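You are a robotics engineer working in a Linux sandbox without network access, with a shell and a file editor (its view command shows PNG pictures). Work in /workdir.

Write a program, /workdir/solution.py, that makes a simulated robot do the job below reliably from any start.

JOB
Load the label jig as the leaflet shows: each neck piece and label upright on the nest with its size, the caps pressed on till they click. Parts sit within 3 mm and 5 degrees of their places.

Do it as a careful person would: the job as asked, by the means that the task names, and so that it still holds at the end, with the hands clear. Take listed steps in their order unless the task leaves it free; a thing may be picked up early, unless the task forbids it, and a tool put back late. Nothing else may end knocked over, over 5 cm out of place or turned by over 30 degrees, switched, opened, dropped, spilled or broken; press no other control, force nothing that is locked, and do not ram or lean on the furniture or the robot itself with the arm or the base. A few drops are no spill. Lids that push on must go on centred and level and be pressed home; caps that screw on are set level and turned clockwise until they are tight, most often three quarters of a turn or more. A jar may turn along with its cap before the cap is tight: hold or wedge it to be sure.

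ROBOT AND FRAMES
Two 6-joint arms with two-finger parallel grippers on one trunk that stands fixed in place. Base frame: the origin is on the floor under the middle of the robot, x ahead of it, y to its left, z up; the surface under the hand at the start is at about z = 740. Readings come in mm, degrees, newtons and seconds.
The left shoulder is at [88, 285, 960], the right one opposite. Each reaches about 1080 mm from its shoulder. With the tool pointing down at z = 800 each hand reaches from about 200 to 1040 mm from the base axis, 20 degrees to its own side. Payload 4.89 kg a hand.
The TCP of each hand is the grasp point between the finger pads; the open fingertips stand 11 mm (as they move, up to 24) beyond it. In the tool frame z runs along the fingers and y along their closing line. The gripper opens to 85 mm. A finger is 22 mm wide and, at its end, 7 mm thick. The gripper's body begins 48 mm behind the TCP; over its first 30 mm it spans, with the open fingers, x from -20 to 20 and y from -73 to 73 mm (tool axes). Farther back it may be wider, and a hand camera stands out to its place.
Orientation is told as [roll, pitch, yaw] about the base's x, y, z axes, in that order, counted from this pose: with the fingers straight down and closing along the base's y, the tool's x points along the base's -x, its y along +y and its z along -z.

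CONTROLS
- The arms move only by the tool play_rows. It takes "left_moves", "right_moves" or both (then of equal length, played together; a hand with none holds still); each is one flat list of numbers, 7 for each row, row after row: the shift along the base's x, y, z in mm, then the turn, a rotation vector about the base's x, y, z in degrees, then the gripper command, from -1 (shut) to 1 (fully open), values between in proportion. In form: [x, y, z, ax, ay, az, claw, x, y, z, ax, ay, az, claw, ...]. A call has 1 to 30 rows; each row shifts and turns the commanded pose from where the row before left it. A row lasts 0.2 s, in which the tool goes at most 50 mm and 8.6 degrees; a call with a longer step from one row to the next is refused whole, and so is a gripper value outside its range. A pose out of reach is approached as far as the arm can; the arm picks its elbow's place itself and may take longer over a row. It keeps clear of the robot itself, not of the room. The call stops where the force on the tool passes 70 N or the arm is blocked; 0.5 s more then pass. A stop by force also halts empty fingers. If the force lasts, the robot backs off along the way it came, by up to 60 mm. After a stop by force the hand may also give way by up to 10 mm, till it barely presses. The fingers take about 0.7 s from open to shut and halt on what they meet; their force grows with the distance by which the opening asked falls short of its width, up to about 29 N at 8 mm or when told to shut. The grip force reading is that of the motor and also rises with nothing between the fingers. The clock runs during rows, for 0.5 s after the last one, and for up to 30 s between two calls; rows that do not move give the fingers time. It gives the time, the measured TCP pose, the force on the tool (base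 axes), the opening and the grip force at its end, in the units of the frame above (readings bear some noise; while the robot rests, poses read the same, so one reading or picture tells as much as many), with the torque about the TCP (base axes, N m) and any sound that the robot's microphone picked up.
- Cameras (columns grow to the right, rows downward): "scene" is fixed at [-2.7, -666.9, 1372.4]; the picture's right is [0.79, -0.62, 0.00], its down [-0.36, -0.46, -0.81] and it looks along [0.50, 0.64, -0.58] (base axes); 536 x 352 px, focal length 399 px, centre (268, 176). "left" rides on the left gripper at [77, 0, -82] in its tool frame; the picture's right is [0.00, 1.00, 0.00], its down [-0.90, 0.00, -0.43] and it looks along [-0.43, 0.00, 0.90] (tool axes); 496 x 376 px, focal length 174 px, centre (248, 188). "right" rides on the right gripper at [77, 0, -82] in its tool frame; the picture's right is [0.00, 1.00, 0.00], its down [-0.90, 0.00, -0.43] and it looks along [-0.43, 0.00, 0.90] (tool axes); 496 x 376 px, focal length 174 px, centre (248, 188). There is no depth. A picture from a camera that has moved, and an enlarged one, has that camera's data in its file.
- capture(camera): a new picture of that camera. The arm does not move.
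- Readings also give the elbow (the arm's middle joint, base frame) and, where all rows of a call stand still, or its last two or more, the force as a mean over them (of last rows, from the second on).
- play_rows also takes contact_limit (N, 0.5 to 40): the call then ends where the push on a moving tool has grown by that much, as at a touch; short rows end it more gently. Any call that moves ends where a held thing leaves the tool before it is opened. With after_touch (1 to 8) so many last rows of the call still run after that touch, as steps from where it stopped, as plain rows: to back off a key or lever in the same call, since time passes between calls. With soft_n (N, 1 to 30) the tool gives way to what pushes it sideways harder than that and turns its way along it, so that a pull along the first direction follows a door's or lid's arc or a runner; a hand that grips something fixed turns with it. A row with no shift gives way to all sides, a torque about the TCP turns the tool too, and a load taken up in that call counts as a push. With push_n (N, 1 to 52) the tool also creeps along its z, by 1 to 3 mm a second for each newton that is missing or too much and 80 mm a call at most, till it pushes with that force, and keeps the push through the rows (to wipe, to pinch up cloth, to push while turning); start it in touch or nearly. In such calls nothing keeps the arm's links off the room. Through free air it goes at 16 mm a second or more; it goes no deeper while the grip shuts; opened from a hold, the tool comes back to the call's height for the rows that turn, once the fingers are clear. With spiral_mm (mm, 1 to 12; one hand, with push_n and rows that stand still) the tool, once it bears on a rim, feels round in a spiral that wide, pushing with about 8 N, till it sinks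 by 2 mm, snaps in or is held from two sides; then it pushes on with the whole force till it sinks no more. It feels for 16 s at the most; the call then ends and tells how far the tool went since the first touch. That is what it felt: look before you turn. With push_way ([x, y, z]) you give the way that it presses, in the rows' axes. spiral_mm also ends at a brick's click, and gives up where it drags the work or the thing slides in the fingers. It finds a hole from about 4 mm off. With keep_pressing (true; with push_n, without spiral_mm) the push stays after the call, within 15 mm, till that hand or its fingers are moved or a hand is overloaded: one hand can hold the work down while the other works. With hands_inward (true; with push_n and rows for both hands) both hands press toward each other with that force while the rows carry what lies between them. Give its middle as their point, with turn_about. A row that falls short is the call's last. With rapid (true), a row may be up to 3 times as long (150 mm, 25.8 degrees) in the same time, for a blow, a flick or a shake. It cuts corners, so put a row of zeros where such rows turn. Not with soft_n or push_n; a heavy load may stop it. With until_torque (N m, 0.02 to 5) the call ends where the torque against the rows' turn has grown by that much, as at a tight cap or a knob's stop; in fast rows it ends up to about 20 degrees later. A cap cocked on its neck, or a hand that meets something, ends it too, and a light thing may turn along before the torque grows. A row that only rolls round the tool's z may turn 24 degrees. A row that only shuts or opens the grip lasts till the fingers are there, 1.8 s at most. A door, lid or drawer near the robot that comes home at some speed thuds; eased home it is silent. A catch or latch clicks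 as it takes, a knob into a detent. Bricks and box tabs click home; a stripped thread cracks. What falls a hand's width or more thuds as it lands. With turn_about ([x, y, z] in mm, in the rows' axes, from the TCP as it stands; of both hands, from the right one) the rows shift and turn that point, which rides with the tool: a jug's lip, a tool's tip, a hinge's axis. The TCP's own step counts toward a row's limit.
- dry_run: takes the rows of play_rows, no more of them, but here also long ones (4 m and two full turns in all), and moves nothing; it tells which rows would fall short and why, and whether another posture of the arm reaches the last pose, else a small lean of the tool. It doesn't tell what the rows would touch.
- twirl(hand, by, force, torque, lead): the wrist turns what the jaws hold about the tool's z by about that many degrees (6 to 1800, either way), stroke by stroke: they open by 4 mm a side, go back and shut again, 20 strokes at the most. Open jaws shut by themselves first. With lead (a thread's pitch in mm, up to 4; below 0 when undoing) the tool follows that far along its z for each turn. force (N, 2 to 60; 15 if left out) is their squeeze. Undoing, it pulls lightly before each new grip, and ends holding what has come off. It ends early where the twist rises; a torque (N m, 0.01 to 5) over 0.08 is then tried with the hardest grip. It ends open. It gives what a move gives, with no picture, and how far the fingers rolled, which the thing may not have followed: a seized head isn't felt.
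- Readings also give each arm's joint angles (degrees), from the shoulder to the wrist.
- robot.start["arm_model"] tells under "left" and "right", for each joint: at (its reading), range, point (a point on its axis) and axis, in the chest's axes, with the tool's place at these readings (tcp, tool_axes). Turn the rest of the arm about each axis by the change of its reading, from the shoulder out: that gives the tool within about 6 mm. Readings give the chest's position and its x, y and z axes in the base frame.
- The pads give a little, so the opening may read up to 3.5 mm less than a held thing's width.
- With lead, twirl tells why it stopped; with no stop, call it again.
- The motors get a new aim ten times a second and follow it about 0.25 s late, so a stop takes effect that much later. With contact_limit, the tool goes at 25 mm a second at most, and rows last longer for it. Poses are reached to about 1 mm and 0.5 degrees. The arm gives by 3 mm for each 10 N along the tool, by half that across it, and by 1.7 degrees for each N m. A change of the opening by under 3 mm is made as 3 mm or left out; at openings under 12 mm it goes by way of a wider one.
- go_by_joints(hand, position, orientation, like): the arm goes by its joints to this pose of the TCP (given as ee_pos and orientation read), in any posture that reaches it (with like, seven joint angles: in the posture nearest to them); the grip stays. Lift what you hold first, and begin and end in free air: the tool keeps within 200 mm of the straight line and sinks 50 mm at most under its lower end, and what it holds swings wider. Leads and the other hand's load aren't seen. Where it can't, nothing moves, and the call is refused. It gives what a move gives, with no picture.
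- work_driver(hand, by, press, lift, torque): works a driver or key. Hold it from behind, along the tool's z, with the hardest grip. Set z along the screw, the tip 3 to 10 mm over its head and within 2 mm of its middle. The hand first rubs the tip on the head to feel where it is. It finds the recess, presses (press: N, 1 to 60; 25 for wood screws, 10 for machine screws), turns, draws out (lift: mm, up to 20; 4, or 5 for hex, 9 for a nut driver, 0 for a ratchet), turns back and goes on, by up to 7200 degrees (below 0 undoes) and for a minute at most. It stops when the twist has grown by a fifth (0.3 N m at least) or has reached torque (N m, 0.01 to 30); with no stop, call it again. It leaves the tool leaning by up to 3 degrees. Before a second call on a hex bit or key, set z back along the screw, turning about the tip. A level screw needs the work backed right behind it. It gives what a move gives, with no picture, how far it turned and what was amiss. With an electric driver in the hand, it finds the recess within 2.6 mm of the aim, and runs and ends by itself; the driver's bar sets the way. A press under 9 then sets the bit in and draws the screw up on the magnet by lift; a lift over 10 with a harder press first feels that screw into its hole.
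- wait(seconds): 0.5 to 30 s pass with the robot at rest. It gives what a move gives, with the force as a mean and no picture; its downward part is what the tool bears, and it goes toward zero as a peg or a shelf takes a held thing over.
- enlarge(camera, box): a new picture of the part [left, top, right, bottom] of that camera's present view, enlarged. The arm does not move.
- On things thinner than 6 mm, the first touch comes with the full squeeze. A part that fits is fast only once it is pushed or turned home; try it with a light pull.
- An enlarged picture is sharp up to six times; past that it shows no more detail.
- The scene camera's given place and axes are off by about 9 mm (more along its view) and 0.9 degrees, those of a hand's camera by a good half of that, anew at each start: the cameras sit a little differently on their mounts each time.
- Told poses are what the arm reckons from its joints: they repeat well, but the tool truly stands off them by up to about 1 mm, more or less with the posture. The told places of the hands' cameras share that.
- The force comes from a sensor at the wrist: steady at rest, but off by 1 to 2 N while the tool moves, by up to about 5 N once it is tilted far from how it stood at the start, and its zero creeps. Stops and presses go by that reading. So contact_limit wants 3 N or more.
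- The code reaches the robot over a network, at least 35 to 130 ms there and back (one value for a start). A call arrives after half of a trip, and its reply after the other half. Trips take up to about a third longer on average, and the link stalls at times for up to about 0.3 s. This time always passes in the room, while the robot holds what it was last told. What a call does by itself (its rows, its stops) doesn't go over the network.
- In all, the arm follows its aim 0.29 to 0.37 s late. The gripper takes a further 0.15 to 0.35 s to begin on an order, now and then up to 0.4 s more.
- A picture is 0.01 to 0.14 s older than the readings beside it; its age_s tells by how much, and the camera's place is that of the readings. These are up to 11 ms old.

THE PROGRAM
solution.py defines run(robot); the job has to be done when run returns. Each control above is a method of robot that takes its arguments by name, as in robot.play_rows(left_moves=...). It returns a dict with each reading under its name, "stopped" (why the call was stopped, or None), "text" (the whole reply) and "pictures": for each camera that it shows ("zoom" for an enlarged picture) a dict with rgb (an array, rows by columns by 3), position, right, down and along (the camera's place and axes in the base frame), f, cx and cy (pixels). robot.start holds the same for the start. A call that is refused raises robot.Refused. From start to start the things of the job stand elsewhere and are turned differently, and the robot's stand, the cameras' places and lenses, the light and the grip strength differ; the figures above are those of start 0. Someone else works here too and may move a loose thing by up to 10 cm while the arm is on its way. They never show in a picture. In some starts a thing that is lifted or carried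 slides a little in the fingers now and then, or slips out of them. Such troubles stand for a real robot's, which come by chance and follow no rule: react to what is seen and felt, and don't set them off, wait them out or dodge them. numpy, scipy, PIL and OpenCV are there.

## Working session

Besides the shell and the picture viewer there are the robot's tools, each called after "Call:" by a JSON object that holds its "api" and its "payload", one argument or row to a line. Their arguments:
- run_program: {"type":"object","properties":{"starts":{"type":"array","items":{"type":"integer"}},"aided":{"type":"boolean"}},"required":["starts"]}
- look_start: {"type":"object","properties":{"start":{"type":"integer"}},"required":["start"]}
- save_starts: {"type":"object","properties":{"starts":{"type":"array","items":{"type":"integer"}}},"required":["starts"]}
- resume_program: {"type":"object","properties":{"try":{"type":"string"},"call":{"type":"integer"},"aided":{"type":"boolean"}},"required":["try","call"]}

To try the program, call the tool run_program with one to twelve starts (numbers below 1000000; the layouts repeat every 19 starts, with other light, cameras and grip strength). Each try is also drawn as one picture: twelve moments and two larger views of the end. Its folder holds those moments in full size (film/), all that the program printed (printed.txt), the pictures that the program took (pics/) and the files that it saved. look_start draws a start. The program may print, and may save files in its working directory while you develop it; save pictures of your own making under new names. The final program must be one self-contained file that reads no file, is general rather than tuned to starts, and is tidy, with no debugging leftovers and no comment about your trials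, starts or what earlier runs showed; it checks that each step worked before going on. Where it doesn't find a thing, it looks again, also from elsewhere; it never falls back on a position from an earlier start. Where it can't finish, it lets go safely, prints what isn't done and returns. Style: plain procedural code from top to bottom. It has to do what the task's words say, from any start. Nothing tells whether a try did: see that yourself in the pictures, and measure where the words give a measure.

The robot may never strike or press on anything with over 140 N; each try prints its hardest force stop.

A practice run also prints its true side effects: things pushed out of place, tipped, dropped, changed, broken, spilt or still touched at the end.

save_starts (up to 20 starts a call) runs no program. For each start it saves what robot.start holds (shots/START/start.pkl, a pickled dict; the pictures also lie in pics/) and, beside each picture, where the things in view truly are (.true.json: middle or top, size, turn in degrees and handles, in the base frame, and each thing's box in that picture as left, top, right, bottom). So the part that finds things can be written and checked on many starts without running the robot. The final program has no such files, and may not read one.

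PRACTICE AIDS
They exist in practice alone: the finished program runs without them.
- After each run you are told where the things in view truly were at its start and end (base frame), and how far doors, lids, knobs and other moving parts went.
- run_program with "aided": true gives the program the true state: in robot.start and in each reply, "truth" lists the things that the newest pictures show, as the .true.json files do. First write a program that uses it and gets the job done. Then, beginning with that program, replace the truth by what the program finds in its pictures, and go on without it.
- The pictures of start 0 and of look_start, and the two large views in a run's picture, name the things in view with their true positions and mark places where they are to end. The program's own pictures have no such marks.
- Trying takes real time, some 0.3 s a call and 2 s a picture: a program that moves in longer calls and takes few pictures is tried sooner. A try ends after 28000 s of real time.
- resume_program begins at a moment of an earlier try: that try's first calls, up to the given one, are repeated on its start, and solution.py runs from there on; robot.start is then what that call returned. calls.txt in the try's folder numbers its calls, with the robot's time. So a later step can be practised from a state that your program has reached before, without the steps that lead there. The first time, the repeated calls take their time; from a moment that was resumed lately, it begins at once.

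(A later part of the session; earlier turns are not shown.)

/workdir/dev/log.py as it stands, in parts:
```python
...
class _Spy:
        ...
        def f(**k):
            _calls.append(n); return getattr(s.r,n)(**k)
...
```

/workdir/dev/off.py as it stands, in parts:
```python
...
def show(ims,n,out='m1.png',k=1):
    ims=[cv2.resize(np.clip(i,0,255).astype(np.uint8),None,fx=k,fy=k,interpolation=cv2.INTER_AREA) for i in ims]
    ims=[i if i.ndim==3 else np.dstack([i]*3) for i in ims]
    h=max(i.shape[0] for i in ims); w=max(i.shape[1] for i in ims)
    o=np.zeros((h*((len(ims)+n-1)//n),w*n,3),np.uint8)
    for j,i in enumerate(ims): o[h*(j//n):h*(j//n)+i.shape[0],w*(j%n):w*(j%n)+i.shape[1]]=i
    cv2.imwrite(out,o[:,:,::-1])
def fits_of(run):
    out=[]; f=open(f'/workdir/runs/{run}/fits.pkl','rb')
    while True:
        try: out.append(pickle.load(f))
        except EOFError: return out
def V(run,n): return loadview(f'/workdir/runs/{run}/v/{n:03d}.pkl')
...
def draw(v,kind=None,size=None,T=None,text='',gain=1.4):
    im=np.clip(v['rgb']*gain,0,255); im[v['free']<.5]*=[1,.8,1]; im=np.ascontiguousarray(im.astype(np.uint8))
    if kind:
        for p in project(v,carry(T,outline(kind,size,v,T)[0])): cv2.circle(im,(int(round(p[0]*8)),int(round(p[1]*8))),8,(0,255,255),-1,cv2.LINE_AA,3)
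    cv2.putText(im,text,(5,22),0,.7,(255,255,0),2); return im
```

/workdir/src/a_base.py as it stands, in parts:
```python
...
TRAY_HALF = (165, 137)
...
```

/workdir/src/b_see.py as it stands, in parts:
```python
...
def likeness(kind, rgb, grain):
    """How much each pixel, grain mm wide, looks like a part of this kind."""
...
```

```bash
cd /workdir && awk '$1>478 && $1<515' runs/030_start12/log.txt | cut -c1-180; echo; grep -E "press_cap|push_n|heard" runs/030_start{16,22}/log.txt | cut -d: -f2- | cut -c1-150; cat runs/030_start18/log.txt | cut -c1-170; ls runs/030_start18/v
```

```text
 479.1    gap 0 17.2 36.7
 480.4 put ('cap', None) 3 call 498
 483.0    fit measure_in_hand [149] cap None | -39.2 -123.5 42.1 0.1 0.1 0.1 | d -0.0 -0.0 0.1 0.0 0.1 -0.0 | s 1.00
 486.8    lower -39.9 -123.5 45.9 -0.0 -0.2 0.0 -> 1.7 err 0.7 0.5 1.7 0.1 0.1 -0.0 [0.1, 0.6, 1.4] [-0.09, 0.03, -0.01] stopped in row 15 (right hand)
 488.3    play {} None ['heard: snap'] [505.4, -274.3, 799.8] [0.1, 0.5, 0.8]
 488.3    gap 26 26.0 0.1
 489.7 press_cap 3 2 call 506
 489.7 confirm ('cap', None) 3 call 506
 489.7    fit confirm [150] cap None | -38.3 -123.9 12.9 -0.0 0.6 0.1 | d 0.7 0.1 0.4 -0.0 0.6 0.1 | s 1.00
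 489.7 == load_one cap call 507
 489.7 examine ('cap', None) call 507
 496.4    cap [151, 152, 153] -194.1 -252.8 -4.8 0.1 -0.0 0.0 tilt 0 s 0.87 bore 0.20 -0.04
 496.4 take ('cap', None) call 519
 499.7    fit look_again [154] cap None | -194.1 -253.0 -4.6 0.1 0.4 -0.3 | d -0.0 -0.2 -0.6 0.0 0.4 -0.3 | s 0.84
 503.1    lower -194.0 -253.0 29.0 0.1 -0.0 0.0 -> -0.6 err 0.0 -0.4 -0.6 0.0 0.3 -0.3 [0.5, 0.7, 0.7] [-0.1, 0.06, -0.01] 
 504.9    gap 0 17.2 37.2
 506.2 put ('cap', None) 1 call 526
 509.0    fit measure_in_hand [156] cap None | 51.8 -124.0 42.1 0.1 -0.8 0.8 | d 0.6 -1.1 -0.2 0.0 -0.8 0.8 | s 1.00
 512.6    lower 50.9 -122.8 45.2 -0.0 1.1 -1.1 -> 1.5 err 0.2 -0.7 1.5 0.1 -0.3 0.3 [0.4, 0.8, 1.7] [-0.07, 0.04, -0.01] stopped in row 14 (right hand)
 514.2    gap 26 26.0 0.0

 340.8 press_cap 0 0 call 343
 347.4    play {'push_n': 15} None [] [498.3, 25.6, 806.4] [-0.7, 0.0, 15.8]
 349.3    play {'push_n': 28} None ['heard: snap'] [497.9, 25.3, 805.6] [-4.9, -4.8, 26.9]
 377.4 press_cap 2 1 call 378
 384.2    play {'push_n': 15} None [] [406.6, 24.7, 806.6] [-1.2, -2.8, 14.8]
 386.1    play {'push_n': 28} None ['heard: snap'] [406.3, 24.9, 805.5] [-4.2, -4.9, 28.1]
 413.8 press_cap 1 2 call 413
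 420.3    play {'push_n': 15} None ['heard: snap'] [497.6, -223.6, 805.6] [-2.0, -1.0, 13.9]
 449.6 press_cap 3 3 call 471
 456.4    play {'push_n': 15} None ['heard: snap'] [407.8, -223.5, 805.8] [-2.5, -0.7, 14.6]
 327.6 press_cap 0 0 call 346
 334.3    play {'push_n': 15} None ['heard: snap'] [496.3, 124.2, 805.3] [-2.8, -3.0, 15.4]
 362.1 press_cap 2 1 call 380
 368.6    play {'push_n': 15} None [] [406.7, 125.5, 806.5] [-2.5, -2.6, 16.3]
 370.5    play {'push_n': 28} None ['heard: snap'] [406.5, 125.6, 805.2] [-5.5, -3.8, 27.5]
 397.2 press_cap 3 2 call 415
 403.7    play {'push_n': 15} None [] [407.1, -123.8, 806.6] [-2.6, -1.6, 14.3]
 405.5    play {'push_n': 28} None ['heard: snap'] [407.0, -123.6, 805.4] [-5.5, -3.5, 27.9]
 430.6 press_cap 1 3 call 450
 437.2    play {'push_n': 15} None [] [497.2, -122.7, 806.4] [-1.2, -0.6, 14.8]
 439.1    play {'push_n': 28} None ['heard: snap'] [496.9, -122.8, 805.2] [-5.9, -3.3, 28.4]
  56.1 locate_tray left call 63
  59.9    fit locate_tray [20] tray None | -35.9 292.8 -4.0 -0.0 -0.0 0.0 | d 2.1 0.8 0.0 -0.0 -0.0 0.0 | s 0.68
  61.6 locate_tray right call 69
  63.2    fit locate_tray [21] tray None | -35.7 -292.6 -4.0 0.0 0.0 0.0 | d 2.3 -0.6 0.0 0.0 0.0 0.0 | s 0.49
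  64.6    fit locate_tray [22] tray None | -34.8 -292.8 -4.0 -0.0 0.0 0.0 | d -2.8 -0.8 -0.0 -0.0 0.0 0.0 | s 0.42
  66.2    fit locate_tray [23] tray None | -34.7 -293.0 -4.0 -0.0 0.0 -0.0 | d 0.3 -1.0 -0.0 -0.0 0.0 -0.0 | s 0.47
  66.2 TROUBLE locate_tray the right tray was not found
  69.2 end {'right': (array([-1.9,  0.4, -9.7,  0.3,  0.6, -0.3]), '444.4 -51.3 752.4 0.0 -0.0 0.0'), 'left': (array([-0.1, -3. ,  1.7,  0.4,  0.4, -0.2]), '445.1 -50.7 7
001.pkl
002.pkl
003.pkl
004.pkl
005.pkl
006.pkl
007.pkl
008.pkl
009.pkl
010.pkl
011.pkl
012.pkl
013.pkl
014.pkl
015.pkl
016.pkl
017.pkl
018.pkl
019.pkl
020.pkl
021.pkl
022.pkl
023.pkl
```

```bash
cd /workdir && grep -h "fit locate_tray" runs/0{29,30}_*/log.txt | cut -c8-150 | awk '{print $7,$8,$10,$NF}' | paste - - - -; python3 - <<'E'
exec(open('/workdir/dev/off.py').read())
ims=[]
for run,n in (('030_start18',21),('030_start16',21)):
    F=[f for f in fits_of(run) if f['kind']=='tray'][1]; v=V(run,F['views'][0])
    ims+=[draw(v,'tray',None,F['T'],gain=1.1),likeness('tray',v['rgb'],1)*255]
v=V('030_start34',91); F=[f for f in fits_of('030_start34') if 91 in f['views']][-1]
ims+=[draw(v,F['kind'],F['size'],F['T']),likeness('neck piece',v['rgb'],0.35)*255]
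show(ims,2,k=1.2)
E
```

```text
-35.7 297.9 -0.0 0.65	-34.4 -297.6 0.0 0.61	-36.1 292.6 0.0 0.65	-35.0 -292.6 0.0 0.55
-34.6 298.2 -0.1 0.64	-34.9 -292.5 0.0 0.55	-35.2 297.4 -0.0 0.67	-41.5 -290.0 -0.2 0.55
-35.2 293.0 -0.0 0.65	-35.2 -292.1 0.0 0.54	-35.9 292.8 -0.0 0.68	-35.7 -292.6 0.0 0.49
-34.8 -292.8 -0.0 0.42	-34.7 -293.0 -0.0 0.47	-35.2 293.1 0.0 0.66	-35.4 -292.3 0.1 0.54
-35.5 297.7 0.0 0.67	-47.1 -289.1 0.4 0.55	-35.3 292.7 0.1 0.65	-35.8 -292.8 0.0 0.50
-35.3 -292.8 0.0 0.48	-35.1 -292.9 -0.0 0.53	1.4 308.3 -1.3 0.63	-13.4 -286.2 -1.3 0.65
-35.8 297.4 0.0 0.65	-35.4 -292.5 0.0 0.55	-35.3 297.6 -0.1 0.66	-34.7 -292.5 0.0 0.52
-35.5 297.9 0.0 0.64	-35.2 -292.2 -0.0 0.53	-8.0 303.8 -0.5 0.23	-8.0 306.0 0.3 0.64
-5.1 -285.5 0.4 0.55			
```

View /workdir/m1.png

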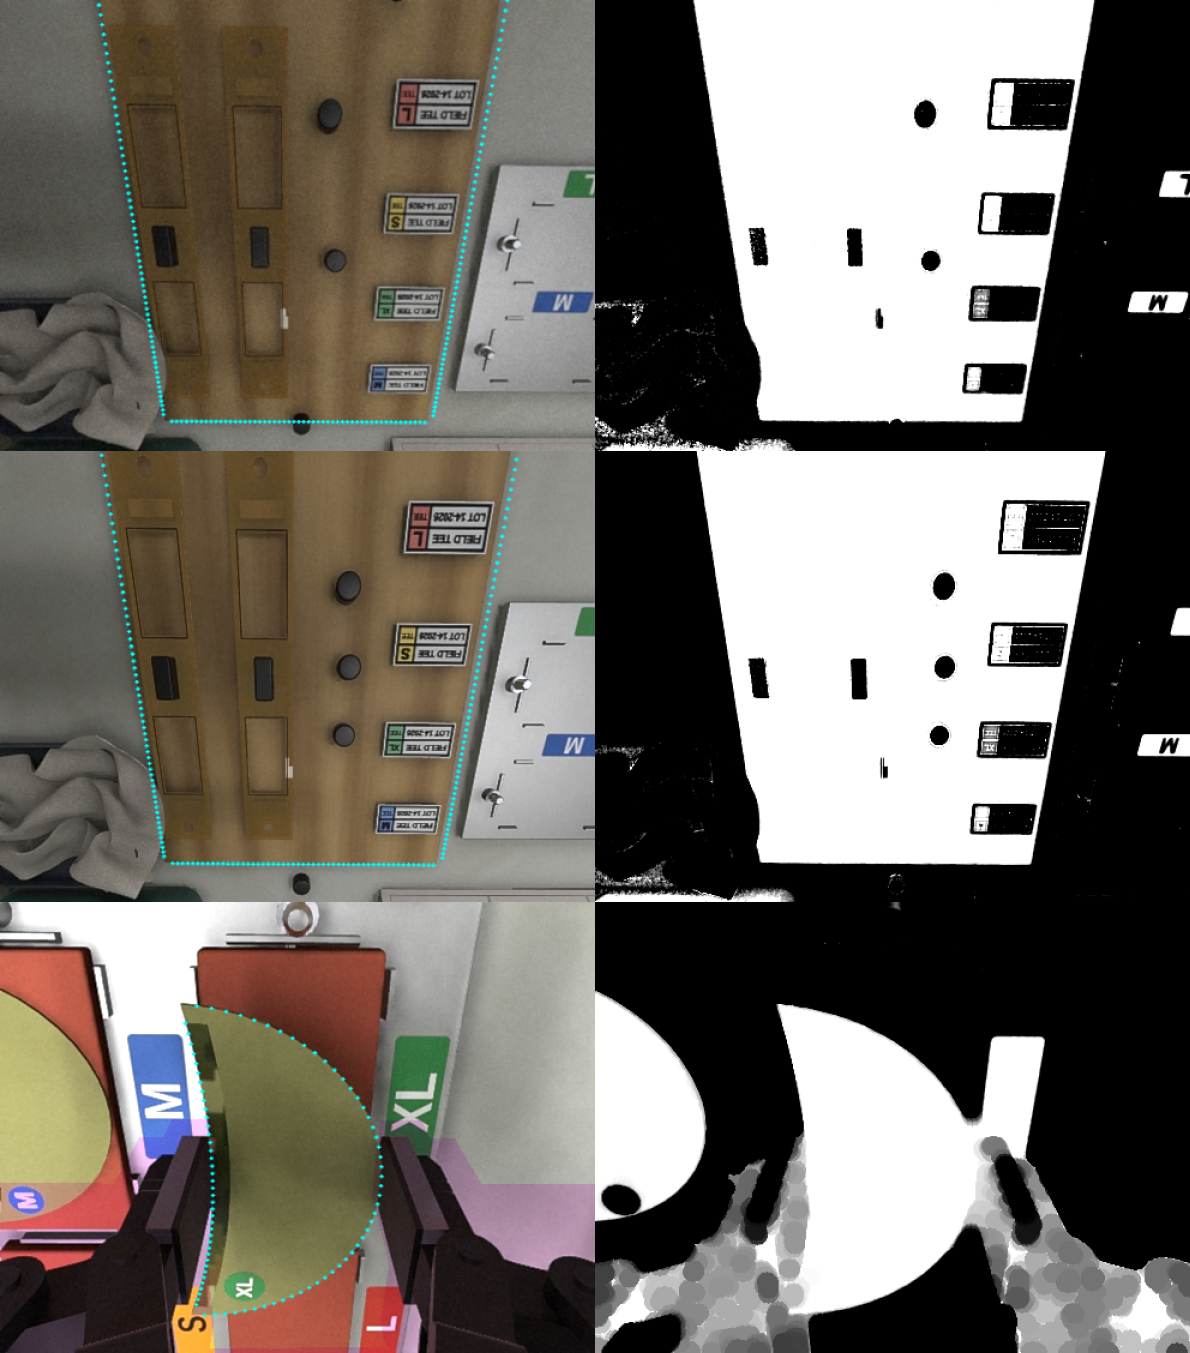

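```bash
cd /workdir
for r in 17 27 34; do grep -A14 "TROUBLE put the right" runs/030_start$r/log.txt | grep -E "best|recog" | cut -c1-120; done; cat dev/x3.py
```

```text
 605.5    best [159] label None | 4.6 -42.9 1.7 91.9 -0.2 -0.5 | d -0.7 -3.2 -1.3 -3.1 -0.2 -0.5 | s 0.92
 605.5    fit recognise [159] label S | 4.4 -43.1 -0.9 -87.8 -2.9 0.4 | d 0.2 -0.3 -2.6 0.3 -3.1 -0.1 | s 0.95
 605.5    best [160] label None | 80.3 -196.8 2.7 90.0 -0.4 0.1 | d -0.4 0.2 -0.3 -0.0 -0.4 0.1 | s 0.99
 605.5    fit recognise [160] label M | 80.4 -197.2 2.1 -90.0 -0.1 -0.1 | d 0.4 0.1 -0.6 -0.1 -0.6 0.0 | s 0.99
 609.2    best [162] label None | -129.5 -197.0 3.1 90.0 -0.6 0.0 | d 4.1 -0.8 0.1 -0.0 -0.6 0.0 | s 1.00
 609.2    fit recognise [162] label L | -129.5 -196.7 2.4 -90.0 0.4 -0.3 | d -0.2 0.0 -0.7 -0.0 -0.2 -0.2 | s 1.00
 615.8    best [163, 164, 165] label S | 4.5 -42.5 3.9 -88.1 0.0 -16.9 | d -0.4 0.1 3.9 -0.3 2.9 -17.2 | s 1.00
 735.1    best [195] label None | -113.4 -125.1 2.2 93.2 -0.2 -0.3 | d -5.4 0.1 -0.8 -1.9 -0.2 -0.3 | s 0.50
 735.1    fit recognise [195] label L | -115.0 -126.3 -10.6 -86.9 1.3 2.4 | d 1.1 -1.7 -12.8 -0.1 1.0 2.1 | s 1.00
 742.1    best [196, 197, 198] label L | -115.3 -126.3 -11.7 -86.8 -0.0 -0.3 | d -0.0 -0.3 0.3 0.1 -1.3 -2.7 | s 1.00
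 748.5    best [199, 200, 201] label L | -115.4 -126.3 -11.8 -86.8 -0.1 -0.3 | d -0.0 -0.1 0.2 0.0 -0.0 -0.0 | s 1.00
 841.5    best [212] label None | -99.5 -189.7 3.3 90.4 0.6 -0.0 | d 0.4 -0.4 0.3 0.2 0.6 -0.0 | s 1.00
 841.5    fit recognise [212] label L | -99.5 -189.8 3.1 -89.7 -0.0 0.0 | d 0.1 -0.0 -0.1 -0.1 0.6 -0.0 | s 1.00
 841.5    best [213] label None | 1.9 -84.7 3.3 93.0 0.2 0.2 | d 0.2 -3.1 0.3 7.8 0.2 0.2 | s 0.52
 841.5    fit recognise [213] label XL | 0.7 -85.2 4.2 -87.0 -0.2 -20.0 | d 0.4 -1.2 0.9 -0.1 0.0 -19.8 | s 0.99
 841.5    best [214] label None | 110.8 -188.8 2.8 90.5 -0.3 0.1 | d -0.5 -4.6 -0.2 0.3 -0.3 0.1 | s 0.99
 841.5    fit recognise [214] label M | 110.7 -188.7 3.0 -89.7 -0.2 -0.2 | d -0.1 -0.1 0.2 -0.2 -0.6 -0.1 | s 0.99
 849.9    best [215, 216, 217] label XL | 0.5 -85.2 4.6 -87.0 -0.1 -20.2 | d -0.0 -0.3 0.3 0.0 0.1 -0.2 | s 0.75
 849.9    best [215, 216, 217] label XL | 0.5 -85.2 4.6 -87.0 -0.1 -20.2 | d -0.0 2.5 -7.2 0.0 0.1 -0.2 | s 0.75
 849.9    best [215, 216, 217] label XL | 0.5 -85.2 4.6 -87.0 -0.1 -20.2 | d 0.0 -3.0 7.8 0.0 0.1 -0.2 | s 0.75
 916.9    best [233] label None | 0.5 -85.0 3.1 93.0 0.1 -0.4 | d 0.1 -0.2 0.1 2.8 0.1 -0.4 | s 0.86
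 916.9    fit recognise [233] label XL | 0.5 -85.3 3.3 -87.0 -0.1 1.4 | d 0.4 0.0 0.2 0.0 -0.1 1.0 | s 0.99
 916.9    best [234] label None | 44.3 -59.6 4.8 89.7 -0.1 0.1 | d 0.4 -0.2 1.8 -0.5 -0.1 0.1 | s 0.88
 916.9    fit recognise [234] label M | 44.5 -59.9 10.8 -90.3 0.6 4.2 | d 0.3 0.1 6.0 -0.0 0.5 4.4 | s 1.00
 924.8    best [235, 236, 237] label M | 44.2 -59.9 11.7 -90.3 -0.2 -8.1 | d -0.0 -0.2 0.9 0.1 -0.8 -12.3 | s 1.00
def again(h,p):
    rise(h,30); q=see(h,p['kind'],p['T'],50); p['T']=at_height(levelled(q['T']),world['plate'][h][2,3]-4); p['T']=p['T']@pose(yaw=180*(yaw_of(p['T'])>0))
def touch(h,G,gap,deep=0):
    travel(h,raised(G,15),gap=gap); set_gap(h,gap); lower(h,G,beyond=3,force=3)
    if deep: move(h,raised(hand_pose(h),-deep),step=2)
    LOG('pressed',_rel(hand_pose(h),h),reading(h,'wrist_force'))
def shove(h,shift,step=3,**o):
    here=hand_pose(h); play(h,rows_between(here,pose(*shift)@here,step),**o); LOG('dragged',_rel(here,h),'->',_rel(hand_pose(h),h),reading(h,'wrist_force'))
def run(robot):
    begin(_Spy(robot)); learn_room(); h='right'; P=world['plate'][h]; kind='label'
    p=see(h,kind,P@pose(-60,-197,3,-90)); world['parts'].append(p)
    take(p,grips_for(p)); travel(h,P@pose(-60,-290,50,yaw_of(hand_pose(h)))); set_gap(h,45); world['held']=None; p['T']=P@pose(-60,-290,-4,-90)
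    again(h,p)

    for pitch in (0,8,30):
        LOG('T7 side push',pitch); lean=np.sin(np.radians(pitch))
        touch(h,p['T']@pose(0,0,0,90)@pose(-20-11*np.cos(np.radians(pitch)),0,11*lean,0,pitch)@pose(z=24.2),0,0); shove(h,(14,0,-.6),step=1.5); look_at_part(h,kind,p['T']); again(h,p)
    LOG('T8 inner push'); touch(h,p['T']@pose(0,0,0,90)@pose(0,-33,0,0,0,6)@pose(0,40,finger_reach(80)),80,0); shove(h,(0,12,-.6),step=1.5); look_at_part(h,kind,p['T']); again(h,p)
    for push in (25,45):
        LOG('T9 preload',push); touch(h,p['T']@pose(z=finger_reach(32)),32,0); play(h,[STILL]*8,push_n=push); world['gap'][h]=25; play(h,[STILL]*8,push_n=push); LOG(reading(h,'finger_gap'),reading(h,'gripper_force'),_rel(hand_pose(h),h))
        rise(h,22); LOG(reading(h,'finger_gap')); peek(h,p,'lifted'); set_gap(h,36); again(h,p)
```

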